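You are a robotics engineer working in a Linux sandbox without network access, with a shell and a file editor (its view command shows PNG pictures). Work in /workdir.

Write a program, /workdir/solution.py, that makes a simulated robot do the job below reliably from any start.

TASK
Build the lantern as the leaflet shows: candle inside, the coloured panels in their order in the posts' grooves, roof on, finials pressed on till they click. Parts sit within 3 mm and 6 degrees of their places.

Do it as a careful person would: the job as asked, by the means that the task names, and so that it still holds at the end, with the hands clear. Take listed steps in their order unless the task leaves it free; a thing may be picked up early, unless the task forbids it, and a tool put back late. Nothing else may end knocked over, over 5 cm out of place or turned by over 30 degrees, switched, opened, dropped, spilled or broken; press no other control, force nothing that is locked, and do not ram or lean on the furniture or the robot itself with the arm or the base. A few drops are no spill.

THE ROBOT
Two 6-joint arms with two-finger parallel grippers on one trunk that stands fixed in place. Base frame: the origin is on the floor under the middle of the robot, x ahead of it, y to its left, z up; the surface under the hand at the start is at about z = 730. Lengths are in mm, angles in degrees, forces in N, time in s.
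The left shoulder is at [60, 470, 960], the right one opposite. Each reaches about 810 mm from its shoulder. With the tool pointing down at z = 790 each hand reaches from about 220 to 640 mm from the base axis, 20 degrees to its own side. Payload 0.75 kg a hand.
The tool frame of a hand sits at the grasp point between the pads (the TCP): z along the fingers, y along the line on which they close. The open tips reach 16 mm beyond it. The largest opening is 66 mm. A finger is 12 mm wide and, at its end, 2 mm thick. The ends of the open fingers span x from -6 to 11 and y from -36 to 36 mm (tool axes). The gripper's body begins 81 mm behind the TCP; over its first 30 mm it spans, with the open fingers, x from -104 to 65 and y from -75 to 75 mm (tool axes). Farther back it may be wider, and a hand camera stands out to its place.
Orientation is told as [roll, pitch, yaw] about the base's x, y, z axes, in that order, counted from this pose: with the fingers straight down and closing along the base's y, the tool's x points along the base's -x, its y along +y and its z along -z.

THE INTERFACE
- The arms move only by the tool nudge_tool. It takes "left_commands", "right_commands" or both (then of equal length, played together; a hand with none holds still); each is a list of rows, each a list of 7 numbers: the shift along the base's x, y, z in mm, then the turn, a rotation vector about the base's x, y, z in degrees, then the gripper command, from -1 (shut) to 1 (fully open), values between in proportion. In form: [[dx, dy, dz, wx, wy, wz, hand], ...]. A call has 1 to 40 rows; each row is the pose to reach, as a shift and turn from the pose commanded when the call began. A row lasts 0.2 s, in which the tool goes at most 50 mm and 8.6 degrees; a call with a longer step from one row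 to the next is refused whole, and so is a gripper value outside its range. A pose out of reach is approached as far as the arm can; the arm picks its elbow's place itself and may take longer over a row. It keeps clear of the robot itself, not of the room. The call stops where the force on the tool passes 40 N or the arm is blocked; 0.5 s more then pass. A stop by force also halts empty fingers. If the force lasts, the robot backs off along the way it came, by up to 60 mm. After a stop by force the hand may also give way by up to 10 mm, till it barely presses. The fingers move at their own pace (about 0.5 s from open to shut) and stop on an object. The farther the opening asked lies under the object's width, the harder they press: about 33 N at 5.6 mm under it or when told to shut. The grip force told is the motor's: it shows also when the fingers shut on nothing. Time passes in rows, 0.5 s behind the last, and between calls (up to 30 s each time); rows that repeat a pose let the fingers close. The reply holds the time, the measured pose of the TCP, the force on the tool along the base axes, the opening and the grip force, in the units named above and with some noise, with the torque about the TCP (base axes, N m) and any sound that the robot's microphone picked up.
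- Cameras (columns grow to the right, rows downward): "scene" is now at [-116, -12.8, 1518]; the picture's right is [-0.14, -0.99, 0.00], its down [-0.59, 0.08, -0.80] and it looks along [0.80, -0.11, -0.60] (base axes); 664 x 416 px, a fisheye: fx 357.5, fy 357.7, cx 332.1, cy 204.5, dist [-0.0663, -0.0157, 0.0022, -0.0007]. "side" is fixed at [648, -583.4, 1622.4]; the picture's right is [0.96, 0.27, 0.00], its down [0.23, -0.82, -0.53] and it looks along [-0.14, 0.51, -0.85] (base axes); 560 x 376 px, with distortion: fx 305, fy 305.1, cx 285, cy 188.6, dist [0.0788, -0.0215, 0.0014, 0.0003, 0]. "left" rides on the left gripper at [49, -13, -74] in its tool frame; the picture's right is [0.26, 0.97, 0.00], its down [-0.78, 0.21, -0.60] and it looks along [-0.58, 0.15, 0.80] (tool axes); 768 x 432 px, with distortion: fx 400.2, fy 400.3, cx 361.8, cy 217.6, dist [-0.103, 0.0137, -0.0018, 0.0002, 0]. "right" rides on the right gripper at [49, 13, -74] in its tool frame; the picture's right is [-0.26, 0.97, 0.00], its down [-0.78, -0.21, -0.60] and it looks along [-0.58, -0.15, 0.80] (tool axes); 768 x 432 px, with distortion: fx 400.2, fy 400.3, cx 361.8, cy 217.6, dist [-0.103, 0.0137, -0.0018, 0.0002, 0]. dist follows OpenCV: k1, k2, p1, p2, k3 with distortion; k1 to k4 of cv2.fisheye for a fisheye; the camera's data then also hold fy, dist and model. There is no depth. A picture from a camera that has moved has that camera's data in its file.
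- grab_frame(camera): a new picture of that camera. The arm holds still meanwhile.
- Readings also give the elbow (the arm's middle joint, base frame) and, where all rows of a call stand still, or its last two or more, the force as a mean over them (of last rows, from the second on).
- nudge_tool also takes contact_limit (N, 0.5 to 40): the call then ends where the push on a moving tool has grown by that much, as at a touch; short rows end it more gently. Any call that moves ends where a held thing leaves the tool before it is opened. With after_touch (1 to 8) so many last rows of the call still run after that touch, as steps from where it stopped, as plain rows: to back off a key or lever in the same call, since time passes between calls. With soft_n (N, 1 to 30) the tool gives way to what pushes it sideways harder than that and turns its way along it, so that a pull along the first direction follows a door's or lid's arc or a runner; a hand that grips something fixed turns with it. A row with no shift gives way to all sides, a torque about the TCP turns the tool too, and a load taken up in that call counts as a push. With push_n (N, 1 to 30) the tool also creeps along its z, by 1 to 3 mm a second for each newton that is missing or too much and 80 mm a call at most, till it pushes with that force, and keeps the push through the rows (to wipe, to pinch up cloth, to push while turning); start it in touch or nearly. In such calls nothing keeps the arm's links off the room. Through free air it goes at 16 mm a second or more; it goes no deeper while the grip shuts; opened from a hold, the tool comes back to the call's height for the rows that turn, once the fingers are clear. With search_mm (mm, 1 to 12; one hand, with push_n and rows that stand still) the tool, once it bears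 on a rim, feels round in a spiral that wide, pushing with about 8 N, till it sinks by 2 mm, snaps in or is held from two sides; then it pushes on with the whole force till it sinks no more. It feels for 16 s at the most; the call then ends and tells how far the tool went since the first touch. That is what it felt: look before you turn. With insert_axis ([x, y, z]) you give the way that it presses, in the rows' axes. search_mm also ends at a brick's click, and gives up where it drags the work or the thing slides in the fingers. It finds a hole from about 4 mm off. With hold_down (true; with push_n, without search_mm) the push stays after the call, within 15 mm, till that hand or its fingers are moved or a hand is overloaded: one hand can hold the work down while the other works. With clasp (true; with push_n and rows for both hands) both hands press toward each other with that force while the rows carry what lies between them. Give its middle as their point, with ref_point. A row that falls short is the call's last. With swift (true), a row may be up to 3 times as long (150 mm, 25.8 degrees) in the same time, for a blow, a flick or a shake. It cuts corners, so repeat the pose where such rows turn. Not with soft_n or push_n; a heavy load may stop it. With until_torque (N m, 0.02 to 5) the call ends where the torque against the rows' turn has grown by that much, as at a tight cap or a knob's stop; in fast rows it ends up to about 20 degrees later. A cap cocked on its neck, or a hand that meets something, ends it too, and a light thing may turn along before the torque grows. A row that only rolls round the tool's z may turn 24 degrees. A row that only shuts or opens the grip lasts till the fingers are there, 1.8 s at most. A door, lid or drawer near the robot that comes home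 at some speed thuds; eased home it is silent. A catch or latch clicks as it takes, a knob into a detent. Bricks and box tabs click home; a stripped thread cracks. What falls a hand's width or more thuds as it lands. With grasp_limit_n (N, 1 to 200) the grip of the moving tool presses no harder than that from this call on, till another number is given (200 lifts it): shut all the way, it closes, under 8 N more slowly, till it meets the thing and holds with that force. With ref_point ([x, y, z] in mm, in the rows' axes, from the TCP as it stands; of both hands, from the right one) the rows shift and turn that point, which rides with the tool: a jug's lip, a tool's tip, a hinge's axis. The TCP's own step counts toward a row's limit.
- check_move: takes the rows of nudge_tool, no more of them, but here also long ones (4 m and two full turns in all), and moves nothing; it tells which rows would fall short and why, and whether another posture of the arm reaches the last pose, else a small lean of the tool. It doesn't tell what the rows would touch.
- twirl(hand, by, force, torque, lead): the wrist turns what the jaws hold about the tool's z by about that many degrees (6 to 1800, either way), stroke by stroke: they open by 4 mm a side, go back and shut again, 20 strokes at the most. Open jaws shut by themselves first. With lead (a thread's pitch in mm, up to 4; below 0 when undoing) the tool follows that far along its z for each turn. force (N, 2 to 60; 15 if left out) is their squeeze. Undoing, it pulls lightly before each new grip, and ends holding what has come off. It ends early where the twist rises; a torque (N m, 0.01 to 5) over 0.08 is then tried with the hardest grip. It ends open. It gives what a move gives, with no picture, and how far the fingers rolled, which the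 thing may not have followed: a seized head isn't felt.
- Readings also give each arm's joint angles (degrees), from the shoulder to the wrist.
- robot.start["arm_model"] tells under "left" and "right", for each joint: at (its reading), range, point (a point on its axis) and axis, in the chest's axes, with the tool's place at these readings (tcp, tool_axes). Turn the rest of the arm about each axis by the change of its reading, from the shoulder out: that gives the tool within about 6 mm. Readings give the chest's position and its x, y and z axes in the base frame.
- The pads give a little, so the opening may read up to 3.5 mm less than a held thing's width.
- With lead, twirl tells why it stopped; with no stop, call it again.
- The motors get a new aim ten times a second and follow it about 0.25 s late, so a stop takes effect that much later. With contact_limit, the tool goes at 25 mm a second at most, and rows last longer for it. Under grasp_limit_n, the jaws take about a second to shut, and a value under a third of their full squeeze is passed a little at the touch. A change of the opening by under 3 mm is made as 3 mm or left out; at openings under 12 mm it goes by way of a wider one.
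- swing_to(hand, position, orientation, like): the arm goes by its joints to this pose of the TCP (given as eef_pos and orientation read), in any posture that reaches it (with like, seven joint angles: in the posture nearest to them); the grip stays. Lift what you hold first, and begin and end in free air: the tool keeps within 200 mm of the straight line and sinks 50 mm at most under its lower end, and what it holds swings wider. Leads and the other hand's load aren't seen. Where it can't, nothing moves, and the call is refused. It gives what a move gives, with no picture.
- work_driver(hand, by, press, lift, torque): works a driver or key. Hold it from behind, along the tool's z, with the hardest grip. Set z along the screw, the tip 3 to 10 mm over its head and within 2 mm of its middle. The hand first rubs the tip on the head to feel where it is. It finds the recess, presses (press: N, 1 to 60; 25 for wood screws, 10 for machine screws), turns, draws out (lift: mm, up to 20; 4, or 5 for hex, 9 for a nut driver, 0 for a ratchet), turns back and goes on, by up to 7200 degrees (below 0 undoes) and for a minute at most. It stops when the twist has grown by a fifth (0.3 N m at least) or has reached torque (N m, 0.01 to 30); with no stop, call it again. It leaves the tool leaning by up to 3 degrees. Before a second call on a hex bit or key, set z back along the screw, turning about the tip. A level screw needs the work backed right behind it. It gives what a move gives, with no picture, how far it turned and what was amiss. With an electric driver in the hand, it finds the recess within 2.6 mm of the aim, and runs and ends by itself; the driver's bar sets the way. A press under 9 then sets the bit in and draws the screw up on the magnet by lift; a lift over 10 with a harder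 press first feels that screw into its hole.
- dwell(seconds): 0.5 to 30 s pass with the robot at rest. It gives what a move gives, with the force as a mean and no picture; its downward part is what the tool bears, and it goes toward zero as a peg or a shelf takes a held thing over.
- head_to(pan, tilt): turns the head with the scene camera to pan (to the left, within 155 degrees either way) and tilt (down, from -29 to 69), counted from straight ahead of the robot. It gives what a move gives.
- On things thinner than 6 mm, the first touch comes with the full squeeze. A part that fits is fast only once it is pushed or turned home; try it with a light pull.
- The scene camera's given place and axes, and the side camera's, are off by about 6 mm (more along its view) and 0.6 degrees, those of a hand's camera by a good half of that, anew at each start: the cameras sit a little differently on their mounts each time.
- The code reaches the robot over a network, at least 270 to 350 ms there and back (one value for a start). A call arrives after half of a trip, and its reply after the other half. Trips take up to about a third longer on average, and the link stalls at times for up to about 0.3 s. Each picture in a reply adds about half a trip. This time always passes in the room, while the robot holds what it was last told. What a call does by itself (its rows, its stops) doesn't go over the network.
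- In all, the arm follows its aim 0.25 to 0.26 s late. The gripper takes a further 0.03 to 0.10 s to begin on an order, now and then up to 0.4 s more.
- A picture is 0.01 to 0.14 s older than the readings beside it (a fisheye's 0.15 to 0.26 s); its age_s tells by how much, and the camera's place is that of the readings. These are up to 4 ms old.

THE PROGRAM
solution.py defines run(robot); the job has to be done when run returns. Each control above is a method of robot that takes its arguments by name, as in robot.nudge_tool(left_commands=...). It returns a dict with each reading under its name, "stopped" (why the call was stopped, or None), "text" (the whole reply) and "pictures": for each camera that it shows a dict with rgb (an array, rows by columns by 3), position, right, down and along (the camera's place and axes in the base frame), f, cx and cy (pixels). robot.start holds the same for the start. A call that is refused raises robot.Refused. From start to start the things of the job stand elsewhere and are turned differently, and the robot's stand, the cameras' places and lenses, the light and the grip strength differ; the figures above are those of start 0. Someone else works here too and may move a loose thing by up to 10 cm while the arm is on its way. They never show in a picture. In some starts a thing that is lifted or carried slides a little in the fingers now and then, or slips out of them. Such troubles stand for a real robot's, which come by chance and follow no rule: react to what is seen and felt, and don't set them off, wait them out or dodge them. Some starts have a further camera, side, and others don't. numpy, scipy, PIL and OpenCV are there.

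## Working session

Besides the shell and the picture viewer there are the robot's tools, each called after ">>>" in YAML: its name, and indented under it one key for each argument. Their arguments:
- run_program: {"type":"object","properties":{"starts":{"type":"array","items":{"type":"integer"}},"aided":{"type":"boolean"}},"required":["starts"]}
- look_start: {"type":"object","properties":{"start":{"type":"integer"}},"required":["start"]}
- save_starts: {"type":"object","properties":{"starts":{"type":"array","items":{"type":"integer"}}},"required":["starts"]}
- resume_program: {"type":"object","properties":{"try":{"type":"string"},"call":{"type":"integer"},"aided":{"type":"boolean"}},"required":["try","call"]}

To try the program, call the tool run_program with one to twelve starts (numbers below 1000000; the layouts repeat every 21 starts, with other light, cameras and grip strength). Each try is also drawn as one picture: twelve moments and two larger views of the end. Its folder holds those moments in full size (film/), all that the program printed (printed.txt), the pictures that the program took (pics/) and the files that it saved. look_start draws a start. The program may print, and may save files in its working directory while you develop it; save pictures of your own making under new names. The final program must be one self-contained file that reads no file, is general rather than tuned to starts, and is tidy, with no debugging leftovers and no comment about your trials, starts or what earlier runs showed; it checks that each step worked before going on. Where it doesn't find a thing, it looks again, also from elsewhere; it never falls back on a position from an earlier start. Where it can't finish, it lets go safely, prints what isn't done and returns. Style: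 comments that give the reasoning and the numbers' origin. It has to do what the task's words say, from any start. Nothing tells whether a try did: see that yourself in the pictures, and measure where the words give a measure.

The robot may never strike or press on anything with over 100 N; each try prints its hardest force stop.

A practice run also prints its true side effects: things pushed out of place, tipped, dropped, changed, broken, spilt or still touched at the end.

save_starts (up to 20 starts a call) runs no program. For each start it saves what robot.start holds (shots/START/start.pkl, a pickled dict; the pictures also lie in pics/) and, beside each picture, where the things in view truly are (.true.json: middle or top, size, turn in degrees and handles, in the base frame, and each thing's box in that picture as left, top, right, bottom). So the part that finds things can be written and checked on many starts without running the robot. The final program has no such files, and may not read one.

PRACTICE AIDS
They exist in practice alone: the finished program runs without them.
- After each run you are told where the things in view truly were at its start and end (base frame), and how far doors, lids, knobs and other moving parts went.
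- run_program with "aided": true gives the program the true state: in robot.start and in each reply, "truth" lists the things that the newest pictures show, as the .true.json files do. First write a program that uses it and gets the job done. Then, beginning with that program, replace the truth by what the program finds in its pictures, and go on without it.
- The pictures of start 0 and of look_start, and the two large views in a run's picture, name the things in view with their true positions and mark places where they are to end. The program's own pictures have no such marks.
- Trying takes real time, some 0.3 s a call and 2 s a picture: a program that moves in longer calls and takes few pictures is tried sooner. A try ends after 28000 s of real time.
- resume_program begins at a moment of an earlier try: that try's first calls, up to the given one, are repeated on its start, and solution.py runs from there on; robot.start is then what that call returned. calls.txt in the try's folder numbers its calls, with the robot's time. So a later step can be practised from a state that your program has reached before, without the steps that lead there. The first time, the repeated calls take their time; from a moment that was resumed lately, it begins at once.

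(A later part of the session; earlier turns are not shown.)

```bash
cd /workdir && cat src/p7_search.py
```

```text
# ---------------------------------------------------------------------------
# Finding parts of which nothing is known
# ---------------------------------------------------------------------------

# How each kind stands when it is sought: the height of its frame above the table (a tray's floor is
# 6 mm up), the turns to try, and how far off these it may be. Those that others could pass for come first.
STANCES = {ROOF: (4, range(-45, 45, 15), (4, 4, 3, 1, 1, 6)),
           BASE: (0, range(-45, 45, 15), (4, 4, 0.5, 0.3, 0.3, 6)),
           PANEL: (4, range(0, 180, 15), (4, 4, 3, 2, 0.5, 6)),
           POST: (TENON + 7, (0, 45), (4, 4, 4, 0.7, 0.7, 15)),
           HOLDER: (4, [0], (4, 4, 3, 4, 4, 0.1)),
           CANDLE: (4, [0], (4, 4, 3, 4, 4, 0.1)),
           FINIAL: (4, [0], (4, 4, 3, 1, 1, 0.1))}
# The tilts at which a fallen part rests on two of its rims. Parts that lie otherwise can't be taken.
TIPPED = {POST: [90], HOLDER: [55, 90], CANDLE: [90], FINIAL: [86]}


def stances(part):
    """The poses in which the part may rest over the origin."""
    height, yaws, _ = STANCES[part.kind]
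    poses = [shift(z=TABLE + height) @ turn(z=yaw) for yaw in yaws]
    for angle in TIPPED.get(part.kind, []) * part.fallen:
        height = 3 - apply(turn(y=angle), part.shape.corners)[:, 2].min()
        poses += [shift(z=TABLE + height) @ turn(z=yaw) @ turn(y=angle) for yaw in ROUND]
    return poses


def leeway(part, T):
    """How far the part may be off the stance T, and about which point it turns."""
    doubts = STANCES[part.kind][2]
    return (doubts, np.eye(4)) if tilt(T) < 20 else ((4, 4, 4, 7, 6, doubts[5] / 4), shift(*part.shape.middle()))


def ramp(x, low, high):
    return np.clip((x - low) / (high - low), 0, 1)


def paint_maps(colours):
    """How much each pixel looks like each paint, from -1 to 1.

    The colours are told against the table's, which cancels the light's and the camera's cast.
    The ramps lie in the gaps between the paints' colours as measured that way."""
    light, red, yellow = np.moveaxis(colours, 2, 0)
    maps = {BRASS: ramp(yellow - red, 0.06, 0.2) * ramp(red, -0.1, 0.05),
            WOOD: ramp(red - 0.8 * yellow, 0.03, 0.13) * ramp(-red, -1.3, -1) * ramp(red, 0.05, 0.15),
            WHITE: ramp(-red - yellow, 0.09, 0.18) * ramp(light, -0.6, -0.2),
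            RED: ramp(red, 0.8, 1.1),
            GREEN: ramp(-red, 0.1, 0.3) * ramp(yellow, 0.1, 0.3),
            BLUE: ramp(-yellow, 0.35, 0.5),
            PLAIN: np.full_like(light, 0.5)}
    return 2 * np.array([maps[paint] for paint in sorted(maps)]) - 1


class Search:
    """Looks for parts in one picture, among the pixels that no known thing accounts for."""

    def __init__(self, rig, view):
        self.rig, self.view, self.eye = rig, view, inv(view.camera.world())
        inside, uv = self.pixels(rig.spots + (0, 0, TABLE))
        colours = view.logs[uv[:, 1].astype(int), uv[:, 0].astype(int)]
        table = np.median(colours[colours[:, 0] > np.percentile(colours[:, 0], 80) - 0.5], 0)
        self.paints = paint_maps(view.logs - table)
        for shape, frame in rig.bodies():
            self.explain(shape, frame)
        if view.camera is rig.head and not rig.surveyed:
            # The table is the convex patch of its colour; doors and walls beyond it look like parts.
            bare = cv2.erode((np.abs(view.logs - table) < (0.35, 0.09, 0.09)).all(2).astype(np.uint8), np.ones((5, 5)))
            edge = ConvexHull(rig.spots[inside][view.sample(bare[None], 0, uv) > 0, :2]).equations
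            rig.spots, rig.surveyed = rig.spots[(rig.spots[:, :2] @ edge[:, :2].T + edge[:, 2]).max(1) < 10], True

    def pixels(self, points):
        """Which of these points the picture holds, and their pixels."""
        X = apply(self.eye, points)
        uv = self.view.pixels(X)
        inside = (X[:, 2] > 50) & (uv > 0).all(1) & (uv < self.view.size - 1).all(1)
        return inside, uv[inside]

    def render(self, shape, T):
        """A picture of the shape at T that holds 1 + its paint, and 0 beside it."""
        picture = np.zeros(self.paints.shape[1:], np.uint8)
        lumps = [(apply(self.eye @ T, corners), paint) for corners, paint in shape.lumps]
        for X, paint in sorted(lumps, key=lambda lump: -norm(lump[0].mean(0))):
            if X[:, 2].min() > 5:
                rim = cv2.convexHull(np.rint(16 * self.view.pixels(X)).astype(np.int32))
                cv2.fillConvexPoly(picture, rim, 1 + paint, shift=4)
        return picture

    def explain(self, shape, frame):
        """A known thing's pixels count neither for nor against another part."""
        self.paints[:, self.render(shape, frame.world()) > 0] = 0

    def rate(self, shape, T, moves=np.zeros((1, 2))):
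        """How well the shape at T, moved by some pixels, has its paints inside it,
        and its most telling paint not round that paint's patch (1 at best)."""
        picture = self.render(shape, T)
        patch = (picture == 1 + shape.paint).astype(np.uint8)
        if patch.sum() < 10:
            return np.full(len(moves), -1.0)
        near, far = (cv2.dilate(patch, np.ones((size, size))) for size in (3, 9))

        def sample(mask, paint=None):
            uv = cv2.findNonZero(mask)[:, 0]
            uv = uv[thinned(len(uv), 100)]
            return self.view.sample(self.paints, picture[uv[:, 1], uv[:, 0]] - 1 if paint is None else paint, uv + moves[:, None])

        def agreement(values):
            return values.sum(1) / (np.abs(values).sum(1) + 0.1 * values.shape[1])

        halo = sample(far - near, shape.paint)
        spill = np.maximum(halo, 0).sum(1) / (np.abs(halo).sum(1) + 1)
        return 0.7 * agreement(sample(patch)) + 0.3 * agreement(sample(picture)) - 1.5 * spill

    def candidates(self, shape, poses, count):
        """The best few of these poses, each tried wherever the shape's paint is near."""
        gaps = cv2.distanceTransform((cv2.blur(self.paints[shape.paint], (3, 3)) < 0.5).astype(np.uint8), cv2.DIST_L2, 3)
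        radius, rated = np.ptp(shape.corners, axis=0).max() / 2, []
        for T in poses:
            middles = self.rig.spots + apply(T, shape.middle())
            inside, uv = self.pixels(middles)
            scale = self.view.focal[0] / norm(apply(self.eye, middles[inside]), axis=1)
            likely = self.view.sample(gaps[None], 0, uv) < 0.7 * radius * scale
            spots, uv = self.rig.spots[inside][likely], uv[likely]
            tiles = (uv // 48) @ (1, 100)   # within a tile, the part looks much the same
            for tile in set(tiles):
                here, pixels = spots[tiles == tile], uv[tiles == tile]
                k = np.argmin(norm(pixels - pixels.mean(0), axis=1))
                scores = self.rate(shape, shift(*here[k]) @ T, pixels - pixels[k])
                rated.append((scores.max(), shift(*here[scores.argmax()]) @ T))
        return [T for score, T in sorted(rated, key=lambda r: -r[0])[:count] if score > 0]

    def best(self, part):
        """The score of the likeliest place for the part, the shape sought, its pose at rest there, and as fitted."""
        shape = self.rig.whole_shape(part) if self.rig.borne(part) else part.shape
        self.rig.cover(self.view, part)
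        options = [(-1, None, None, None)]
        for T in self.candidates(shape, stances(part), 20 if part.fallen else 5):
            fitted, _, found, _ = match(self.view, shape, self.eye @ T, covariance(*leeway(part, T)))
            options.append((self.rate(shape, inv(self.eye) @ fitted)[0] + min(found - 0.6, 0.2), shape, T, fitted))
        return max(options, key=lambda option: option[0])

    def place(self, parts):
        """Place as many of the parts as can be seen, the clearest first, since it may hide another."""
        belief = self.rig.belief
        while parts := [part for part in parts if part.lost]:
            unlike = {part.name: part for part in parts}.values()
            score, shape, rest, fitted, part = max(((*self.best(p), p) for p in unlike), key=lambda b: b[0])
            if score < 0.45:   # parts in plain sight score 0.55 or more; look-alikes and leftovers less
                break
            part.put(None, rest, *leeway(part, rest))
            part.doubt((50, 50, 0, 0, 0, 0), pose(rest[:3, :3].T))   # where it stands is known from this picture alone
            expected, J, spread = belief.relative(self.view.camera, part)
            T, information, _ = fit(self.view, shape, fitted, expected, spread)
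            belief.update(J, spread, untwist(inv(expected) @ T), information)
            part.doubt(*leeway(part, rest))   # from afar, the fit may have taken the wrong one of two close edges
            part.lost, part.guessed, self.eye = False, part.kind is POST, inv(self.view.camera.world())
            self.explain(shape, part)


def find(rig, parts):
    """Seek those of the parts that are lost: with the head's camera, and with the hands' all over the table."""
    lost = [part for part in parts if part.lost]
    if not lost:
        return
    for arm in rig.arms:   # over everything, since a lost part may stand anywhere
        rig.travel(arm, raised(arm.world(), rest_pose(arm)[2, 3], arm.sign))
        rig.rest(arm)
    spots = itertools.product((330, 530), range(-450, 451, 180), [TABLE])
    vantages = [None] + sorted(spots, key=lambda spot: norm(spot - lost[0].at()))
    # A part that was sought before may have been mistaken, so each search begins elsewhere.
    first = max(lost[0].searches - 1, 0) % 3
    lost[0].searches += 1
    for spot in vantages[first:] + vantages[:first]:
        arm = rig.left if spot and spot[1] > 0 else rig.right
        rig.rest(*[other for other in rig.arms if other is not arm or not spot])
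        if not spot:
            view = rig.overview()
        elif rig.borne(arm):
            continue
        else:
            rig.face(arm, spot, 340, 10, lambda yaw: abs(yaw + 30 * arm.sign) / 30)
            view = rig.picture(arm)
        search = Search(rig, view)
        for kind in STANCES:
            search.place([part for part in lost if part.kind is kind])
        if not any(part.lost for part in lost):
            return
    for part in lost:
        part.fallen |= part.lost


def examine(rig, part):
    """Tell from close by how a fallen part lies; from afar, that doesn't show."""
    arm = rig.left if part.at()[1] > 0 else rig.right
    rig.rest(rig.other(arm))
    wish = -arm.sign * (30 + 40 * (part.searches % 3))
    rig.face(arm, part.at(*part.shape.middle()), 220, 10, lambda yaw: abs(yaw - wish) / 30, [part])
    view, part.lost = rig.picture(arm), True
    Search(rig, view).place([part])
    # In its seat, its colours are taken for the lantern's, but its edges show.
    if part.lost and not rig.seek([view], part, np.full(6, 3)):
        raise Missing(part)
    part.lost = False


def stripe_misfit(view, shape, T):
    """How badly the two faces that a post at T would show agree with the picture's dark stripes.

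    A groove is darker than its lands by 0.4 or more in log brightness, the grain by 0.1 at most."""
    lines, misfits = np.array([[(9.2, y, z) for z in between(10, POST_TOP, 3)] for y in (-6, 0, 6)]), []
    for face in SQUARE:
        points = apply(turn(z=face), lines)
        shown = np.all([view.shows(shape, T, line) for line in points], 0)
        if shown.sum() > 10 and abs(heading(inv(T @ turn(z=face))[:3, 3])) < 75:
            left, middle, right = view.sample(view.logs[None, ..., 0], 0, view.pixels(apply(T, points[:, shown])))
            darkness = np.minimum(np.median([left - middle, right - middle], 1), 0.4)
            misfits.append(np.abs(darkness - 0.4 * (face < 180)).max())
    return sum(misfits) + 0.3 * (2 - len(misfits))   # opposite faces differ, so two neighbouring ones tell all


def read_grooves(rig, post):
    """Find a post's turn from close by. Its grain is as strong as its corners, so all turns are tried in small steps."""
    arm = rig.left if post.at()[1] > 0 else rig.right
    rig.rest(rig.other(arm))
    post.doubt((1, 1, 2, 0, 0, 0))
    rig.belief.fade(post.slots[5:], 0, [4])
    for wish in 50, 70, -45, 20:
        rig.face(arm, [post.at(z=30), post.at(z=POST_TOP)], 220, 25, lambda yaw: abs(yaw + wish * arm.sign) / 20, [post])
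        view, trials = rig.picture(arm), []
        rig.cover(view, post)
        for angle in range(0, 360, 10):
            expected, _, spread = rig.belief.relative(view.camera, post)
            T, _, found, surprise = match(view, post.shape, expected, spread)
            score = found - stripe_misfit(view, post.shape, T) - 0.003 * surprise ** 2
            trials.append((score, angle + untwist(inv(expected) @ T)[5]))
            post.spin(10)
        score, angle = max(trials)
        if score > 0.55 and all(s < score - 0.08 for s, a in trials if np.cos((a - angle) * DEG) < np.cos(7 * DEG)):
            post.spin(angle)
            if rig.see(view, post):
                post.guessed = False
                return
    raise Missing(post)
```

```bash
cd /workdir && cat src/p6_skills.py
```

```text
# ---------------------------------------------------------------------------
# Taking a part and setting it in
# ---------------------------------------------------------------------------

PADS = shift(2, 0, 10)   # the fingers' faces part toward their roots, so they grip 7 mm from their ends
STANDOFF = 45            # a grasp begins, and a release ends, this far back along the fingers
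CREEP = np.array([0.5, 0.1, 0.5, 0.3, 0.5, 0.1])   # how far a part slides along the pads or turns on them between looks
NUDGED = 1, 1, 0, 0, 0, 0.7   # how far the base may slide and turn at a touch
ROUND, SQUARE, FLAT = range(0, 360, 15), range(0, 360, 90), (0, 180)


class Kind:
    """How a kind of part is handled.

    width: between the pads. spots: where the pads may lie, the best first. yaws: the hand's turns there.
    feet: the points that go in first. entry: how high above its seat they meet their guides.
    slack: their play there, to each side. clear: how high the part must be to pass everything."""

    def __init__(self, width, spots, yaws, feet=((0, 0, 0),), entry=0, slack=0, clear=0, opening=None):
        self.width, self.spots, self.yaws, self.feet = width, spots, yaws, np.array(feet, float)
        self.entry, self.slack, self.clear = entry, slack, max(entry, clear)
        self.opening = opening or min(width + 22, OPEN)


# The base is pinched between its middle hole and one side.
BASE = Kind(53, [(0, y, 20) for y in (-40.4, 40.4)] + [(x, 0, 20) for x in (-40.4, 40.4)], SQUARE)
HOLDER = Kind(48, [(0, 0, 26)], ROUND, entry=14.2, slack=1.5)
CANDLE = Kind(38, [(0, 0, 17)], ROUND, entry=7.4, slack=1.2)   # 2.3 mm in the holder, which may be 1 mm off
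POST = Kind(18, [(0, 0, z) for z in (80, 95, 65, 50)], SQUARE, [(0, 0, -TENON)], TENON, 0.7)
PANEL = Kind(4, [(0, 0, 97), (0, 0, 105)], FLAT, [(-PANEL_HALF, 0, 0), (PANEL_HALF, 0, 0)], POST_TOP, 1, PIN_TOP)
ROOF = Kind(22, [(0, 0, 54.5)], ROUND, [(x, y, 0) for x, y in square(PITCH)], PIN_TOP - POST_TOP, 2.5)
FINIAL = Kind(17, [(0, 0, 13)], ROUND, entry=PIN_TOP - POST_TOP - ROOF_PLATE, slack=1.6)
# A finial slides in the grip before it clicks, so it is pressed by both fingertips astride its point.
ASTRIDE = Kind(9, [(0, 0, 33)], ROUND, opening=9)


class Seat:
    """Where a part of this name belongs.

    ideal is its pose on the base; turns about its own axis leave it the same. The parts in the seats
    below guide it. They have play: place() follows their feet, mouth() their upper ends."""

    def __init__(self, name, base, ideal, turns, below=(), place=None, mouth=None):
        self.name, self.base, self.ideal, self.turns, self.below = name, base, ideal, turns, below
        self.place = place or (lambda: base.world() @ ideal)
        self.mouth, self.part = mouth or self.place, None

    def guides(self):
        return [self.base] + [seat.part for seat in self.below]

    def survey(self, rig, views):
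        """Measure the guides. The base slides at 4 N, so it may have been pushed a centimetre or two."""
        seen = [rig.seek(views, self.base, (8, 8, 0.3, 0, 0, 4))]
        seen += [rig.seek(views, guide, 1.5 * PUSHED) for guide in self.guides()[1:]]
        if seen[0] is False and not any(seen):
            raise Missing(self.base)

    def spin(self, part):
        T = inv(self.place()) @ part.world()
        return min(self.turns, key=lambda spin: norm(untwist(turn(z=-spin) @ T)[3:]))

    def error(self, part):
        """How far the part's middle is beside and above its place, and by what angle the part is off."""
        middle = part.shape.middle()
        T = inv(self.place() @ turn(z=self.spin(part))) @ part.world()
        off = apply(T, middle) - middle
        return norm(off[:2]), off[2], tilt(T) if self.turns == ROUND else norm(untwist(T)[3:])

    def holds(self, part):
        """The task allows 3 mm and 6 degrees. Only the candle's seat has so much play: another part
        that is all the way down, and not wholly beside its guides, is held closer than a picture tells."""
        aside, above, angle = self.error(part)
        return aside < (2.5 if part.kind is CANDLE else 4.5) and abs(above) < 2.7 and angle < 5.5

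    def fill(self, part):
        part.put(self.base, self.ideal @ turn(z=self.spin(part)), SEATED)
        self.part = part


def strain(T, sign):
    """How awkward a pose is: near the end of reach, with the wrist nearly straight or much twisted."""
    q = inverse(T, sign)
    return (max(0, norm(wrist(T) - shoulder(sign)) - 560) / 30 + max(0, 35 - q[4]) / 15
            + (q[3] / 90) ** 2 + (q[5] / 150) ** 2)


def crowding(room, T):
    """A cost for lack of room round the hand at T and on its way there."""
    left = min(room.left(T @ shift(z=-back), floor=TABLE) for back in (0, STANDOFF / 2, STANDOFF))
    return np.inf if left < 1.5 else max(0, 15 - left) / 10


def plan_grasp(rig, part, kind, place, turns):
    """The cost, the arm, the hand's pose on the part and the part's turn at place that suit both ends best."""
    source, options = part.world(), []
    leans = range(0, 61, 5) if tilt(source) < 20 else range(-70, 71, 10)
    for (rank, spot), yaw, lean in itertools.product(enumerate(kind.spots), kind.yaws, leans):
        grasp = hand_pose(spot, yaw, lean) @ inv(PADS)
        take = source @ grasp
        # The pads must close level, and toward the part's axis.
        if abs(take[2, 1]) < 0.2 and abs(grasp[:2, 1] @ (-spot[1], spot[0])) < 1:
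            options += [(abs(lean) / 25 + rank / 8 + strain(take, arm.sign), arm, grasp) for arm in rig.arms
                        if reachable(take, arm.sign) and reachable(shift(z=20) @ take, arm.sign)]
    rooms = {arm: Room(rig, arm, kind.opening, [part], hands=False) for arm in rig.arms}
    best = np.inf, None, None, None
    for cost, arm, grasp in sorted(options, key=lambda o: o[0]):
        if cost > best[0]:
            break
        puts = [(cost + strain(shift(z=kind.clear) @ put, arm.sign), spin, put)
                for spin in turns for put in [place @ turn(z=spin) @ grasp]]
        tight = functools.cache(lambda: crowding(rooms[arm], source @ grasp))
        for total, spin, put in sorted(puts, key=lambda p: p[0]):
            if (total < best[0] and all(reachable(shift(z=up) @ put, arm.sign) for up in (0, kind.clear + 15))
                    and total + tight() < best[0]):
                best = min(best, (total + tight() + crowding(rooms[arm], put), arm, grasp, spin), key=lambda b: b[0])
    return best


def reach(rig, arm, part, grasp, opening):
    """Bring the hand to grasp on the part, with a last look on the way."""
    rig.travel(arm, part.world() @ grasp @ shift(z=-STANDOFF), opening)
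    part.doubt((1.5, 1.5, 0.3, 0.3, 0.3, 0.5))
    if rig.seek([rig.picture(arm)], part, (3, 3, 2, 1, 1, 2)) is False:
        raise Missing(part)
    for back, within in (STANDOFF - 10, 2), (12, 1.5), (0, 0.9):
        goal = part.world() @ grasp @ shift(z=-back)
        arm.follow(goal, 8)
        arm.settle(goal, within)


def grip(rig, arm, part, grasp):
    reach(rig, arm, part, grasp, part.kind.opening)
    local = inv(arm.world()) @ part.world()
    arm.open(0)
    # The pads turn the part's faces onto theirs and centre it.
    local = PADS @ turn(*np.cross((local @ grasp)[:3, 1], (0, 1, 0)) / DEG) @ inv(PADS) @ local
    local = shift(y=-(local @ grasp @ PADS)[1, 3]) @ local
    part.put(arm, local, (1.5, 0.5, 1.5, 1, 1.5, 0.5), inv(local) @ PADS)
    check_grip(arm, part)


def check_grip(arm, part):
    # The pads give, so the opening reads up to 3.5 mm under the width.
    if not max(part.kind.width - 3.7, 1) < arm.opening < part.kind.width + 4:
        raise Dropped(part)


def let_go(arm, part, parent=None, fall=0):
    """Open the fingers and draw them back; the part is then expected so much lower."""
    arm.follow(arm.world(), touching=True)   # takes the load off, so that the hand doesn't jump
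    rest = shift(z=-fall) @ part.world()
    part.put(parent, inv(parent.world()) @ rest if parent else rest, (1, 1, 1.5 + fall / 3, 1.5, 1.5, 1.5))
    arm.open(part.kind.opening - 4)
    arm.follow(arm.world() @ shift(z=-STANDOFF), 6, touching=True)


def press(rig, finial):
    """Push a finial down till it is heard to click, or the robot stops at its 40 N."""
    _, arm, grasp, _ = plan_grasp(rig, finial, ASTRIDE, finial.world(), [0])
    if not arm:
        raise Trouble("no hand can press the finial")
    rig.rest(rig.other(arm))
    reach(rig, arm, finial, grasp, ASTRIDE.opening)
    free, clicks, spot = arm.command(), rig.clicks, (finial.world() @ grasp @ PADS)[:3, 3]
    for _ in range(25):
        off = spot - (arm.world() @ PADS)[:3, 3]
        if rig.clicks > clicks or off[2] > 12 or norm(off[:2]) > 5:
            break   # done, or the fingers are not on it
        # The arm gives about a millimetre for each newton, and not straight up. The loose posts would
        # lean with it, so the fingers are steered back over the pin at each step.
        if not arm.send([shift(*0.6 * off[:2], -4) @ arm.command()]):
            break
    if not rig.reply["stopped"]:
        arm.send(tween(arm.command(), free, 6))
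    arm.follow(shift(z=STANDOFF) @ arm.world(), 6, touching=True)


class Fitting:
    """One hand sets the part that it holds into its seat, while the other one watches."""

    def __init__(self, rig, arm, part, seat, spin):
        self.rig, self.arm, self.part, self.seat, self.spin = rig, arm, part, seat, spin
        self.kind, self.observer = part.kind, rig.other(arm)
        self.target, self.source, self.taken = seat.mouth, part.world(), part.local()
        # A turn is worth mending when it takes up half of the feet's play.
        self.angle = min(1.2, 0.45 * self.kind.slack / (norm(self.kind.feet[0, :2]) + 1) / DEG)

    def held(self):
        return self.part.parent is self.arm

    def askew(self):
        """Whether the part has turned far in the fingers, and stands well enough by itself to be taken anew."""
        return self.kind not in (POST, PANEL) and tilt(inv(self.taken) @ self.part.local()) > 15

    def goal(self, up=0):
        return shift(z=up) @ self.target() @ turn(z=self.spin)

    def tool(self, up):
        return self.goal(up) @ inv(self.part.local())

    def feet(self):
        """How far each foot is from its place in the seat."""
        return apply(self.part.world(), self.kind.feet) - apply(self.goal(), self.kind.feet)

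    def height(self):
        return self.feet()[:, 2].max()

    def aside(self):
        return norm(self.feet()[:, :2], axis=1).max()

    def watch(self, marks, across=None):
        """Bring the free hand, on its own side, to where it sees these points, if may be across this heading."""
        sign = self.observer.sign

        def liking(yaw):
            wish = abs(yaw + 50 * sign) / 60 if across is None else 3 * abs(np.cos((yaw - across) * DEG))
            return wish + max(0, abs(yaw + 85 * sign) - 55) / 5

        self.rig.face(self.observer, marks, 230, 25, liking, [self.part, self.seat.base])

    def watch_mouth(self, across=None):
        self.watch(np.vstack([apply(self.goal(self.kind.entry + up), self.kind.feet + aside)
                              for up in (3, 15) for aside in 6 * circle(4)]), across)

    def watch_pane(self):
        """Edge on, or behind its neighbour, a panel shows too little to be steered or judged."""
        self.watch(apply(self.goal(), [(x, 0, z) for x in (-30, 0, 30) for z in (10, 50, 90)]), heading(self.goal()[:3, 0]))

    def disturb(self, pushing):
        """Allow for a touch: the part slides in the fingers, the base on the table, the guides in their seats."""
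        self.part.doubt(2.8 * CREEP, inv(self.part.local()) @ PADS)
        self.seat.base.doubt(NUDGED)
        for guide in self.seat.guides()[1:]:
            guide.jostle()
            if not pushing:
                guide.right_itself()

    def look(self):
        """Measure the part against its guides."""
        rig, part, pads = self.rig, self.part, inv(self.part.local()) @ PADS
        check_grip(self.arm, part)
        part.doubt(CREEP, pads)
        # A hand sees its own panel only edge on.
        views = [rig.picture(arm) for arm in (self.observer, self.arm)[:1 if self.kind is PANEL else 2]]
        self.seat.survey(rig, views)
        if not any(rig.seek(views, part, k * np.array((5, 0.5, 5, 2, 6, 1)), pads) for k in (1, 2)):
            raise Trouble(f"the {part.name} is not seen in the fingers")

    def steer(self, down, line=None):
        """One step onto the upright line through the seat, or another pose, and down. Tells how far down it got."""
        error, before = offset(self.part.world(), self.goal() if line is None else line), self.height()
        error[2] = -down
        self.arm.correct(error, (self.arm.read @ self.part.local())[:3, 3], self.angle)
        went = before - self.height()
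        if went > 0.7 * down > 0:
            self.arm.hang()
        return went

    def aim(self, up):
        """Steer till the feet are over their places, at this height."""
        for _ in range(12):
            above = self.height() - up
            if self.aside() < 0.55 * self.kind.slack and above < 1:
                break
            self.steer(np.clip(above, -1, max(1.5, above / 2)))

    def lift(self):
        """Straight up, out of the rack or the lantern, in steps, since the arm strays on a long move."""
        check_grip(self.arm, self.part)
        start = self.part.world()
        rise = max(self.kind.clear + 10 - self.feet()[:, 2].min(), 5) if self.aside() < 60 else 32
        for _ in range(20):
            if rise > 3:
                rise += self.steer(-min(rise, 12), start)
        check_grip(self.arm, self.part)

    def put_back(self):
        """Return the part to where it stood."""
        tool = self.source @ inv(self.part.local())
        self.rig.travel(self.arm, shift(z=30) @ tool)
        for up in 15, 2:
            self.arm.follow(shift(z=up) @ tool, 4)
            self.arm.settle(shift(z=up) @ tool)
        let_go(self.arm, self.part)

    def hover(self):
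        """Come to 4 mm above everything, always from above, so that the joints' friction is known."""
        up = self.kind.clear
        self.arm.follow(self.tool(up + 10), 5)
        self.arm.settle(self.goal(up + 10), 1.5, tip=self.part.local())
        self.arm.follow(self.tool(up + 4), 3)
        self.look()

    def rub(self):
        """Spirals on the rim, each centred anew, since the soft wrist lets the tenon drift."""
        for radius in 2, 3, 3, 4:
            if self.height() < self.kind.entry - 2.5:
                break
            centre = shift(*-self.feet()[0, :2], -0.5) @ self.arm.command()
            self.arm.send([shift(*radius * (1 - k / 20) * circle(8)[k % 8]) @ centre for k in range(21)])

    def peck(self, level):
        """Aim, go down till the feet are past this height or the hand leans on them with a few newtons, and tell which."""
        self.aim(level + 2.5)
        unspent = 0
        while unspent < 4 and self.height() > level - 4:
            unspent += 3 - min(self.steer(3), 3)
        if self.kind is POST:
            self.rub()
        if level == self.kind.entry:
            self.disturb(pushing=True)
        self.look()
        return self.height() < level - 2 and self.aside() < 4

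    def enter(self):
        """Get the feet into their guides; those of a panel have to pass between the pins first."""
        kind, self.target = self.kind, self.seat.mouth
        self.rig.travel(self.arm, self.tool(kind.clear + 20))
        self.watch_mouth()
        for attempt in range(6):
            # The pictures may err the same way each time, so later attempts are aimed round what they tell.
            wide = shift(*1.3 * (attempt > 1) * circle(4)[attempt % 4])
            self.target = lambda: wide @ self.seat.mouth()
            self.disturb(pushing=False)
            self.look()
            self.hover()
            # A picture tells little along its line of sight; one across it mends that.
            self.watch_mouth(across=heading(self.observer.world()[:3, 0]))
            self.look()
            if all(self.peck(level) for level in sorted({kind.clear, kind.entry}, reverse=True)):
                return
            if self.askew():
                break
            self.lift()
        raise Trouble(f"the {self.part.name} did not go in")

    def slide(self, level):
        """Down the seat's own line to this height; following a post that gives way would push it over."""
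        self.target, looked, unspent = self.seat.place, self.height(), 0
        for _ in range(50):
            if self.height() <= level or unspent >= 10:
                break
            stride = np.clip(self.height() / 3, 3, 9)
            stalled = self.steer(stride) < 0.35 * stride
            # A joint's friction also swallows a step now and then, but reads under 2 N upward.
            unspent = stalled * (unspent + stride * (1 if self.arm.force[2] > 2 else 0.5))
            if stalled or looked - self.height() > 25:
                self.disturb(pushing=True)
                self.look()
                looked = self.height()
        if self.height() > max(level, self.kind.entry / 2):
            raise Trouble(f"the {self.part.name} sticks")

    def lower(self):
        """Take the part down and let it go. That is done too if it sticks more than half way in:
        pulling would take its guides along, while unloaded it slides home or can be taken anew."""
        if self.kind is PANEL:
            self.slide(self.kind.entry - 25)
            self.watch_pane()
            self.look()
            self.slide(9)   # it slides the rest by itself; a push near the posts' feet would tilt them far
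        else:
            self.slide(4)
            if self.kind in (HOLDER, CANDLE):   # these have play, and are to stand in the middle
                self.look()
                self.aim(1.5)
            elif self.height() <= 4:
                self.steer(self.height() + 2)
        let_go(self.arm, self.part, self.seat.base, max(self.height(), 0))
        self.seat.base.doubt(NUDGED)
        for guide in self.seat.guides()[1:]:
            guide.right_itself()

    def sits(self, arm):
        """Whether this hand's camera shows the part in its seat; None if it doesn't show the part."""
        views = [self.rig.picture(arm)]
        self.seat.survey(self.rig, views)
        if not self.rig.seek(views, self.part, np.full(6, 3)):
            return None
        # A picture tells little along its line of sight, but nothing sinks below its seat.
        if -6 < (above := self.seat.error(self.part)[1]) < 0:
            _, J, spread = self.rig.belief.relative(self.seat.base, self.part)
            self.rig.belief.update(J, spread, -above * spread[2] / (spread[2, 2] + 0.3), np.diag([0, 0, 1 / 0.3, 0, 0, 0]))
        return self.seat.holds(self.part)

    def check(self):
        """Whether the part sits right, with a second look from close by before that is denied."""
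        if self.sits(self.observer):
            return True
        self.rig.rest(self.observer)
        # The first look may have been mistaken, so the seat is kept within the doubt.
        self.part.doubt(2 + np.abs(untwist(inv(self.part.world()) @ self.goal())) / 2)
        self.rig.face(self.arm, self.part.at(*self.part.shape.middle()), 220, 15,
                      lambda yaw: abs(yaw + 45 * self.arm.sign) / 30, [self.part])
        if (sits := self.sits(self.arm)) is None:
            raise Missing(self.part)
        return sits
```

```bash
cd /workdir && cat src/p5_rig.py; cat lg.sh; ./lg.sh 041_start149 DROP 50
```

```text
# ---------------------------------------------------------------------------
# The robot with what it knows: looking, and getting about without touching
# ---------------------------------------------------------------------------

TABLE = 730
LOW = TABLE + 22   # trays and racks reach about this high; they are not mapped, but kept above
FAR, SIDE = 660, 620   # the work lies within these; beyond stand walls and the leaflet, which leans back
DECK_FRONT, DECK_TOP = 168, 840   # the slab that carries the arms
DECK = Shape(50).box((-400, DECK_FRONT), (-600, 600), (700, DECK_TOP), PLAIN)


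class Rig:
    def __init__(self, robot):
        self.robot, self.reply, self.belief = robot, robot.start, Belief()
        self.left, self.right = self.arms = [Arm(self, "left"), Arm(self, "right")]
        self.head = Frame(self.belief, sigmas=(4, 4, 7, 0.4, 0.4, 0.4))   # the scene camera, as the task gives it
        self.parts = []
        self.whole = Frame(self.belief)   # a part with all that sits on it, taken as one thing
        # Where a part may stand, 4 mm apart. The first overview cuts this down to the table.
        self.spots = np.array(list(itertools.product(range(DECK_FRONT, FAR, 4), range(-SIDE, SIDE, 4), [0.0])))
        self.surveyed = False
        self.calls = 0
        self.clicks = 0   # catches heard to take, less those heard to let go

    def call(self, control, **arguments):
        self.reply, self.calls = getattr(self.robot, control)(**arguments), self.calls + 1
        heard = str(self.reply.get("heard"))
        self.clicks += heard.count("snap") + heard.count("click") - heard.count("pop")
        for arm in self.arms:
            arm.refresh()

    def other(self, arm):
        return self.right if arm is self.left else self.left

    def borne(self, frame):
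        """The parts in this hand, or on this part."""
        return [part for part in self.parts if part.parent is frame]

    def bodies(self, but=()):
        """Shapes and frames of both hands and of all parts whose places are known."""
        hands = [(hand_shape(round(arm.opening)), arm) for arm in self.arms]
        return [(s, f) for s, f in hands + [(p.shape, p) for p in self.parts if p.known()] if f not in but]

    def whole_shape(self, part):
        shape = Shape(3)
        for piece in [part] + self.borne(part):
            shape.add(piece.shape, inv(part.world()) @ piece.world())
        return shape

    # -- looking

    def picture(self, arm):
        view = View(self.robot.grab_frame(camera=arm.side)["pictures"][arm.side])
        arm.refresh(arm.bias @ view.told @ inv(arm.camera.nominal))   # it may have crept since the last reading
        view.camera = arm.camera
        if not arm.mounted and arm.opening > OPEN - 3:
            self.cover(view, arm)
            arm.mounted = self.measure(view, arm, finger_edges(arm.opening), 0.5)
        return view

    def overview(self, pan=0):
        self.call("head_to", pan=pan, tilt=46)
        view = View(self.robot.grab_frame(camera="scene")["pictures"]["scene"])
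        view.camera, self.head.nominal = self.head, view.told
        return view

    def cover(self, view, *frames):
        """Tell the view what may hide these frames' shapes."""
        eye = inv(view.camera.world())
        view.cover = [(s, eye @ f.world()) for s, f in self.bodies(frames)] + [(DECK, eye)]

    def measure(self, view, frame, shape, least):
        """Fit a shape in the picture and learn from it, if at least this share of its edges is found."""
        if len(view.edges(shape, inv(view.camera.world()) @ frame.world())[0]) < 20:
            return None
        expected, J, spread = self.belief.relative(view.camera, frame)
        T, information, found, surprise = match(view, shape, expected, spread)
        if found < least or surprise > 5:
            return False
        self.belief.update(J, spread, untwist(inv(expected) @ T), information)
        return True

    def see(self, view, part, least=0.5):
        """Measure a part: True if it is there, False if not, None if it is out of sight.

        A strip of the base is easy to mistake, the lantern as a whole is not; so that is fitted
        first. Its parts have play, so it tells the base's place only to a millimetre."""
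        seen = None
        if self.borne(part):
            self.whole.put(part, np.eye(4), (1, 1, 0.5, 0.5, 0.5, 0.7))
            self.cover(view, part, *self.borne(part))
            if not (seen := self.measure(view, self.whole, self.whole_shape(part), least)):
                return seen
        self.cover(view, part)
        alone = self.measure(view, part, part.shape, least)
        return seen or alone

    def seek(self, views, part, wider, about=np.eye(4)):
        """The same over several pictures. A part that fits in none is sought again with more doubt."""
        seen = {self.see(view, part) for view in views} - {None}
        if seen == {False}:
            before = self.belief.P.copy()
            part.doubt(wider, about)
            seen = {self.see(view, part, least=0.6) for view in views} - {None}
            if True not in seen:
                self.belief.P = before
        return max(seen, default=None)

    def face(self, arm, points, distance, lean, liking, subjects=()):
        """Bring the open hand to a place from which the points are in plain sight.

        liking(yaw) ranks the directions; distance and lean are kept as well as may be."""
        points = np.atleast_2d(points)
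        eye, room = arm.camera.local()[:3, 3], Room(self, arm, OPEN)
        # The ray that passes between the fingertips, where the picture is widest.
        ray = unit((-0.47, -eye[1] / 100, 0.88))
        cover = [(s, inv(f.world())) for s, f in self.bodies([arm, *subjects])] + [(DECK, np.eye(4))]
        options = itertools.product(range(-180, 180, 15), range(-10, 55, 10), range(distance, distance + 161, 40))
        best = np.inf, None
        for cost, yaw, tip, far in sorted((liking(y) + abs(t - lean) / 30 + (f - distance) / 80, y, t, f) for y, t, f in options):
            if cost > best[0]:
                break
            T = hand_pose((0, 0, 0), yaw, tip)
            T = shift(*points.mean(0) - apply(T, eye + far * ray)) @ T
            if reachable(T, arm.sign, 12) and room.left(T) > 25:
                cost += 4 * np.any([s.hides(apply(W @ T, eye), apply(W, points)) for s, W in cover], 0).mean()
                if cost < best[0] and route(room, arm, T)[0] > 0.8:
                    best = cost, T
        if best[1] is None:
            raise Trouble(f"the {arm.side} hand has no place to look from")
        self.travel(arm, best[1], OPEN)

    # -- getting about

    def travel(self, arm, goal, opening=None):
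        """Go to a pose in free air, and have the fingers this far open there."""
        if opening and opening < arm.opening - 3:
            arm.open(opening)
        room = Room(self, arm, arm.opening)
        for _ in range(8):   # fingers that are still among the parts rise straight out
            left, up = room.left(arm.world()), shift(z=20) @ arm.world()
            if left >= 8 or room.left(up) < left - 2 or not reachable(up, arm.sign):
                break
            arm.follow(up, 5, touching=True)
        ease, path = route(room, arm, goal)
        if ease < 0.4:
            raise Trouble(f"the {arm.side} hand has no free way")
        first, last = arm.q - inverse(arm.world(), arm.sign), inverse(arm.to_read(goal), arm.sign) - path[-1]
        arm.drive([q + first + (last - first) * (k + 1) / len(path) for k, q in enumerate(path)])
        arm.hang()
        if opening and opening > arm.opening + 3:
            arm.open(opening)

    def rest(self, *arms):
        for arm in arms:
            if norm(arm.world()[:3, 3] - rest_pose(arm)[:3, 3]) > 30:
                self.travel(arm, rest_pose(arm))


def rest_pose(arm):
    """Beside the work and above all parts, out of the head camera's way."""
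    return hand_pose((305, 420 * arm.sign, 1030), -10 * arm.sign)


def raised(T, height, sign):
    """T lifted to this height at least, and drawn toward the shoulder as far as its reach demands."""
    T = shift(z=max(0, height - T[2, 3])) @ T
    w = wrist(T) - shoulder(sign)
    most = np.sqrt(max(REACH ** 2 - w[2] ** 2, 0))
    return shift(*unit(w[:2]) * min(0, most - norm(w[:2]))) @ T


def route(room, arm, goal):
    """The simplest roomy way, or else the least tight: its share of the room wanted, and its joint angles."""
    start, outward = arm.world(), shift(y=130 * arm.sign)
    ends = [(T[:3, 3], room.left(T)) for T in (start, goal)]
    detours = [], [outward @ start], [outward @ goal], [outward @ start, outward @ goal], [rest_pose(arm)]
    best = -np.inf, None
    for via, height in itertools.product(detours, (0, 860, 920, 980, 1040, 1100)):
        stops = [start] + [raised(T, height, arm.sign) for T in [start] + via + [goal]] + [goal]
        path, ease = joint_path([inverse(T, arm.sign) for T in stops], arm.sign), 1
        for q in path:
            T = forward(q, arm.sign)[0]
            # On its way the arm trails by a centimetre or two; near the ends there may be less room.
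            wanted = np.clip(min(left - 3 + 0.15 * norm(T[:3, 3] - p) for p, left in ends), 2, 25)
            leaning = min(JOINT_LOW[1], arm.q[1]) - q[1]
            ease = min(ease, room.left(T) / wanted, 2 - leaning / 3)
            if ease < best[0]:
                break
        if ease == 1:
            return ease, path
        if ease > best[0] + 0.04:
            best = ease, path
    return best


def joint_path(stops, sign):
    """Joint angles through the stops, in steps of 30 mm or 6 degrees at most."""
    path = []
    for a, b in zip(stops, stops[1:]):
        d = offset(forward(a, sign)[0], forward(b, sign)[0])
        n = int(np.ceil(max(norm(d[:3]) / 30, norm(d[3:]) / 6, np.abs(b - a).max() / 7) - 1e-3))
        path += [a + (b - a) * (k + 1) / n for k in range(n)]
    return path or stops[-1:]


class Room:
    """Tells how far a hand, with what it holds, would be from everything else."""

    def __init__(self, rig, arm, opening, ignore=(), hands=True):
        held = rig.borne(arm)
        self.own = [(hand_shape(round(opening)), np.eye(4))] + [(p.shape, p.local()) for p in held if p not in ignore]
        others = rig.bodies([arm, *held, *ignore] + ([] if hands else rig.arms))
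        self.cloud = np.vstack([np.zeros((0, 3))] + [apply(f.world(), s.cloud()) for s, f in others])
        self.wrist = wrist(rig.other(arm).world()) if hands else np.full(3, np.inf)
        # The robot keeps off its deck by where it reads its hand to be, so that has to be clear as well.
        self.deck = (DECK_FRONT, DECK_TOP + 20) + np.maximum(offset(arm.read, arm.world())[[0, 2]], 0)
        self.side = max(SIDE, abs(arm.world()[1, 3]) + 150)   # a hand may be parked farther out

    def left(self, T, floor=LOW):
        room = min(norm(wrist(T) - self.wrist) - 140, self.side - abs(wrist(T)[1]))
        for shape, local in self.own:
            x, y, z = apply(T @ local, shape.corners).T
            room = min(room, shape.distance(apply(inv(T @ local), self.cloud)), z.min() - floor + 10,
                       np.maximum(x - self.deck[0], z - self.deck[1]).min(), (FAR + (z - TABLE) / 2 - x).min(),
                       self.side - np.abs(y).max())
        return room


#!/bin/bash
# lg.sh RUN [from-regex] [n]: compact log
f=$(ls -d runs/$1*)/dev.txt
grep -v '^   \(steer\|peck\|rub\)' $f | awk -v pat="${2:-.}" '$0~pat{p=1} p' | grep -v "${4:-^$}" | head -${3:-60} | cut -c1-165
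  DROP holder [308. 122. 797.] tilt 20
   watch off [-1.4  0.2 33.   0.1  0.2 -0.3] h 33.0 a 1.4 F [ 0.  -1.8  1.4] call 77
>> Trouble: the holder is not where it was (call 77)
== call 77 t 154: set_in holder
== call 80 t 159: take holder
  SEARCH pic 14 holder lost [-1.0]
   pic 14 holder: False found 0.12 surprise 3.0 n 184 move [-5.5  8.   1.  -0.9 -0.2  0.4] 
   pic 14 holder: False found 0.12 surprise 3.1 n 185 move [  2.9 -12.5  -2.    0.2  -3.4  -0.2] 
  EXAMINED holder [315. -11. 753.] tilt 0 [([297.0, 141.0, 748.0], 55)]
>> Trouble: the holder is not where it was (call 83)
== call 83 t 166: take holder
  SEARCH pic 15 holder [288. 125. 764.] err [-8. -2. 10.] yaw -83 true 103.0 tilt 55 [0.82]
  SEARCH pic 16 holder [300. 133. 741.] err [-4.  2.  2.] yaw 149 true 103.0 tilt 55 [1.07]
  EXAMINED holder [293. 143. 750.] tilt 54 [([297.0, 141.0, 748.0], 55)]
  plan holder [300. 133. 741.] -> [315. -11. 738.] left lean 50 pads [ 0.  0. 26.] yaws -55 59 0.1s
   pic 17 holder: True found 0.90 surprise 0.2 n 183 move [-0.2 -0.2 -0.4 -0.5  1.1 -0.2] 
   pic 18 holder: True found 0.91 surprise 0.7 n 181 move [-0.2 -0.3 -0.2 -0.   0.3 -0. ] 
  grip 46.4 33.0 call 104
== call 107 t 209: set_in holder
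   watch off [-4.   4.1 26.6  2.7 -0.5  0.1] h 26.6 a 5.7 F [-3.6  4.   2.4] call 109
   pic 19 base: True found 0.86 surprise 0.3 n 408 move [ 0.1  0.3 -0.  -0.  -0.1  0.1] 
   pic 20 base: True found 0.92 surprise 0.8 n 170 move [ 0.6  0.7  0.3 -0.1  0.1  0.1] 
   pic 19 holder: True found 0.83 surprise 0.3 n 183 move [-0.3  0.  -0.4 -0.2  0.3 -0.2] 
   pic 20 holder: True found 0.88 surprise 1.3 n 165 move [ 0.2 -0.1  0.  -0.1  0.1 -0.1] 
   look off [-4.1  3.6 26.1  3.4 -0.4 -0.2] h 26.1 a 5.5 F [-3.6  4.   2.4] call 111
   pic 21 base: True found 0.85 surprise 0.9 n 426 move [-0.1  0.1  0.   0.  -0.   0. ] 
   pic 22 base: True found 0.89 surprise 0.7 n 152 move [-0.1 -0.   0.  -0.1  0.   0. ] 
   pic 21 holder: True found 0.80 surprise 0.5 n 182 move [-0.2  0.1  0.1  0.1  0.   0.1] 
   pic 22 holder: True found 0.90 surprise 0.9 n 166 move [ 0.1 -0.  -0.1 -0.1  0.  -0.1] 
   look off [-0.5  1.7 17.8  0.7  0.1 -0.1] h 17.8 a 1.8 F [-1.5  1.3  1.9] call 116
   watch off [-0.3  1.8 16.8  0.6  0.2 -0. ] h 16.8 a 1.8 F [-0.6  0.7  1.4] call 117
   pic 23 base: True found 0.88 surprise 0.9 n 312 move [-1.   0.   0.2  0.   0.3 -0.1] 
   pic 24 base: True found 0.90 surprise 1.4 n 151 move [-0.1 -0.1  0.2 -0.   0.  -0. ] 
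   pic 23 holder: True found 0.88 surprise 0.4 n 138 move [-0.  -0.  -0.2  0.1 -0.   0. ] 
   pic 24 holder: True found 0.83 surprise 0.7 n 166 move [ 0.1 -0.  -0.  -0.   0.  -0. ] 
   look off [-0.1  2.1 16.7  0.7  0.2  0. ] h 16.7 a 2.1 F [-0.6  0.7  1.4] call 119
   pic 25 base: True found 0.90 surprise 0.6 n 297 move [ 0.1 -0.1  0.1  0.   0.  -0. ] 
   pic 26 base: True found 0.86 surprise 1.1 n 132 move [-0.1  0.3  0.   0.1 -0.   0. ] 
   pic 25 holder: True found 0.87 surprise 0.8 n 142 move [-0.3 -0.   0.3  0.4  0.3  0.2] 
   pic 26 holder: True found 0.76 surprise 1.4 n 165 move [ 0.1  0.  -0.1 -0.2 -0.  -0.2] 
   look off [ 0.5 -0.4 10.3  1.2  0.2  0.2] h 10.3 a 0.7 F [-5.5  6.3  2.8] call 125
   pic 27 base: True found 0.86 surprise 3.6 n 298 move [ 0.7 -0.5 -0.1  0.  -0.1 -0. ] 
   pic 28 base: True found 0.82 surprise 2.0 n 108 move [ 0.6 -0.4  0.1  0.  -0.  -0. ] 
   pic 27 holder: True found 0.88 surprise 0.5 n 140 move [-0.1 -0.  -0.3 -0.   0.1 -0. ] 
   pic 28 holder: True found 0.77 surprise 0.9 n 166 move [ 0.1 -0.   0.  -0.1 -0.1 -0.1] 
   look off [-0.8  0.9  3.5  0.1 -0.  -0. ] h 3.5 a 1.2 F [ 2.9 -2.7  0.7] call 130
   pic 29 whole: True found 0.89 surprise 1.2 n 254 move [-0.2  1.   0.   0.1  0.5  0. ] 
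   pic 29 base: True found 0.89 surprise 1.0 n 338 move [-0.   0.5  0.1  0.   0.  -0. ] 
   pic 29 holder: True found 0.91 surprise 0.6 n 184 move [-0.3 -0.1 -0.7 -0.3  0.4 -0. ] 
  RESULT holder [ 0.3 -0.2  0.9]
```

```bash
cd /workdir && for s in 148 149 150; do echo "#### $s"; ./lg.sh 041_start$s "DROP candle" 22 'pic [0-9]* \(base\|whole\)'; done; echo "#### 147"; ./lg.sh 041_start147 "DROP" 25 'pic [0-9]* \(base\|whole\)'
```

```text
#### 148
  DROP candle [335. 205. 778.] tilt 34
   watch off [-3.2  0.6 27.   0.5  0.4 -0.5] h 27.0 a 3.2 F [-0.7  0.   1.9] call 159
>> Trouble: the candle is not where it was (call 159)
== call 159 t 312: set_in candle
== call 162 t 318: take candle
  SEARCH pic 31 candle lost [-0.01]
   pic 31 candle: True found 0.58 surprise 4.1 n 104 move [-7.8 -4.9 -5.8 -1.2  2.4  0.1] 
  EXAMINED candle [321. -15. 775.] tilt 2 [([221.0, 277.0, 743.0], 136)]
  plan candle [320. -15. 757.] -> [328. -13. 761.] right lean 0 pads [ 0.  0. 17.] yaws 13 58 1.6s
   pic 32 candle: True found 0.56 surprise 1.2 n 105 move [-1.5  1.8 -0.4  0.   0.3 -0. ] 
   pic 33 candle: True found 0.61 surprise 2.7 n 86 move [ 4.4  2.  -1.6  0.  -0.1 -0. ] 
  grip 46.9 32.8 call 177
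>> Trouble: the candle is not where it was (call 177)
== call 177 t 344: take candle
== call 180 t 350: take candle
  SEARCH pic 34 candle lost [-0.24]
   pic 34 candle: True found 0.60 surprise 1.6 n 100 move [-2.7 -3.1 -0.2  0.3  0.6 -0. ] 
  EXAMINED candle [323. -14. 774.] tilt 3 [([221.0, 277.0, 743.0], 136)]
  plan candle [322. -14. 756.] -> [328. -12. 762.] right lean 0 pads [ 0.  0. 17.] yaws 14 58 1.6s
   pic 35 candle: True found 0.58 surprise 1.2 n 100 move [-1.9  1.5  0.   0.   0.2  0. ] 
   pic 36 candle: True found 0.71 surprise 3.4 n 86 move [ 4.1  2.2 -1.2 -0.3  1.1  0. ] 
  grip 46.9 32.9 call 196
#### 149
  DROP candle [317. 132. 837.] tilt 46
   watch off [-5.6  4.7 17.2  2.2  1.4 -1.2] h 17.2 a 7.3 F [ 1.5 -1.1  2.2] call 162
>> Trouble: the candle is not where it was (call 162)
== call 162 t 302: set_in candle
== call 165 t 307: take candle
  SEARCH pic 32 candle lost [0.2]
   pic 32 candle: True found 0.58 surprise 4.1 n 105 move [-6.5 -6.7 -5.5 -2.5  1.7  0. ] 
  EXAMINED candle [312. -11. 775.] tilt 3 []
  plan candle [311. -12. 757.] -> [318.  -7. 761.] right lean 0 pads [ 0.  0. 17.] yaws 29 74 1.4s
   pic 33 candle: True found 0.58 surprise 0.8 n 103 move [-0.5  0.2 -0.7  0.1  0.2 -0.1] 
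   pic 34 candle: True found 0.66 surprise 3.2 n 85 move [ 4.5  2.3 -2.3  0.1  0.2 -0.1] 
  grip 45.4 32.9 call 182
>> Trouble: the candle is not where it was (call 182)
== call 182 t 334: take candle
== call 185 t 340: take candle
  SEARCH pic 35 candle lost [-0.39]
   pic 35 candle: True found 0.59 surprise 1.4 n 101 move [-3.6 -0.9 -0.   0.7 -0.   0. ] 
  EXAMINED candle [313. -10. 772.] tilt 2 []
  plan candle [312. -10. 755.] -> [318.  -8. 761.] right lean 0 pads [ 0.  0. 17.] yaws 30 74 1.7s
   pic 36 candle: True found 0.57 surprise 0.8 n 102 move [-0.9 -0.8 -0.3 -0.2  0.2  0. ] 
   pic 37 candle: True found 0.64 surprise 2.7 n 83 move [ 3.8  2.6 -1.1 -0.2  0.4  0. ] 
  grip 45.4 32.4 call 200
#### 150
  DROP candle [327. 183. 805.] tilt 22
   watch off [-1.1  0.6 23.1  0.6  0.2 -0.2] h 23.1 a 1.2 F [-0.2  0.2  2.3] call 141
>> Trouble: the candle is not where it was (call 141)
== call 141 t 282: set_in candle
== call 144 t 288: take candle
  SEARCH pic 26 candle lost [-0.52]
   pic 26 candle: True found 0.57 surprise 4.5 n 114 move [-9.2 -6.9 -4.2 -2.2  2.8  0. ] 
  EXAMINED candle [311. -11. 776.] tilt 3 []
  plan candle [310. -11. 758.] -> [320. -10. 761.] right lean 0 pads [ 0.  0. 17.] yaws 15 60 1.6s
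   pic 27 candle: True found 0.56 surprise 1.6 n 112 move [-1.6  1.7 -1.3 -0.3  0.1  0.1] 
   pic 28 candle: True found 0.62 surprise 3.1 n 94 move [ 4.7  3.1 -1.2  0.2  0.  -0. ] 
  grip 45.6 33.1 call 165
>> Trouble: the candle is not where it was (call 165)
== call 165 t 320: take candle
== call 168 t 326: take candle
  SEARCH pic 29 candle lost [-0.43]
   pic 29 candle: True found 0.60 surprise 1.7 n 107 move [-2.3 -3.6 -1.3  0.3 -0.1 -0. ] 
  EXAMINED candle [312.  -9. 775.] tilt 3 []
  plan candle [311.  -9. 757.] -> [320. -10. 761.] right lean 0 pads [ 0.  0. 17.] yaws 0 60 1.6s
   pic 30 candle: True found 0.51 surprise 1.8 n 111 move [-1.6  3.3 -0.9  0.   0.3  0. ] 
   pic 31 candle: True found 0.59 surprise 2.6 n 95 move [ 4.4  2.  -0.5  0.3  0.2 -0. ] 
  grip 46.8 33.0 call 186
#### 147
  DROP holder [372. 152. 898.] tilt 41
   [call 57] heard thud stopped None
   watch off [-3.7  0.9 16.8  2.3  0.9  0.3] h 16.8 a 3.8 F [ 4.2 -8.7 -1.9] call 60
>> Trouble: the holder is not where it was (call 60)
== call 60 t 123: set_in holder
== call 63 t 129: take holder
  SEARCH pic 10 holder [521. 137. 745.] err [ 4. -5. -1.] yaw 30 true -57.0 tilt 56 [0.89]
  EXAMINED holder [531. 145. 753.] tilt 57 [([527.0, 150.0, 754.0], 56)]
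>> Trouble: no hand can bring the holder to its place (call 66)
== call 66 t 139: take holder
  SEARCH pic 11 holder [519. 137. 746.] err [ 2. -5.  0.] yaw 45 true -57.0 tilt 56 [1.01]
  EXAMINED holder [529. 145. 754.] tilt 56 [([527.0, 150.0, 754.0], 56)]
>> Trouble: no hand can bring the holder to its place (call 70)
== call 70 t 152: take holder
  SEARCH pic 12 holder [519. 136. 745.] err [ 2. -6. -1.] yaw 30 true -57.0 tilt 56 [1.01]
  EXAMINED holder [529. 144. 753.] tilt 56 [([527.0, 150.0, 754.0], 56)]
>> Trouble: no hand can bring the holder to its place (call 72)
== call 72 t 158: take holder
  SEARCH pic 13 holder [519. 136. 745.] err [ 2. -6. -0.] yaw 45 true -57.0 tilt 56 [1.05]
  EXAMINED holder [529. 144. 754.] tilt 56 [([527.0, 150.0, 754.0], 56)]
>> Trouble: no hand can bring the holder to its place (call 74)
== call 74 t 163: take holder
  SEARCH pic 14 holder [519. 136. 745.] err [ 2. -6. -1.] yaw 45 true -57.0 tilt 56 [1.08]
  EXAMINED holder [529. 144. 753.] tilt 56 [([527.0, 150.0, 754.0], 56)]
>> Trouble: no hand can bring the holder to its place (call 76)
```

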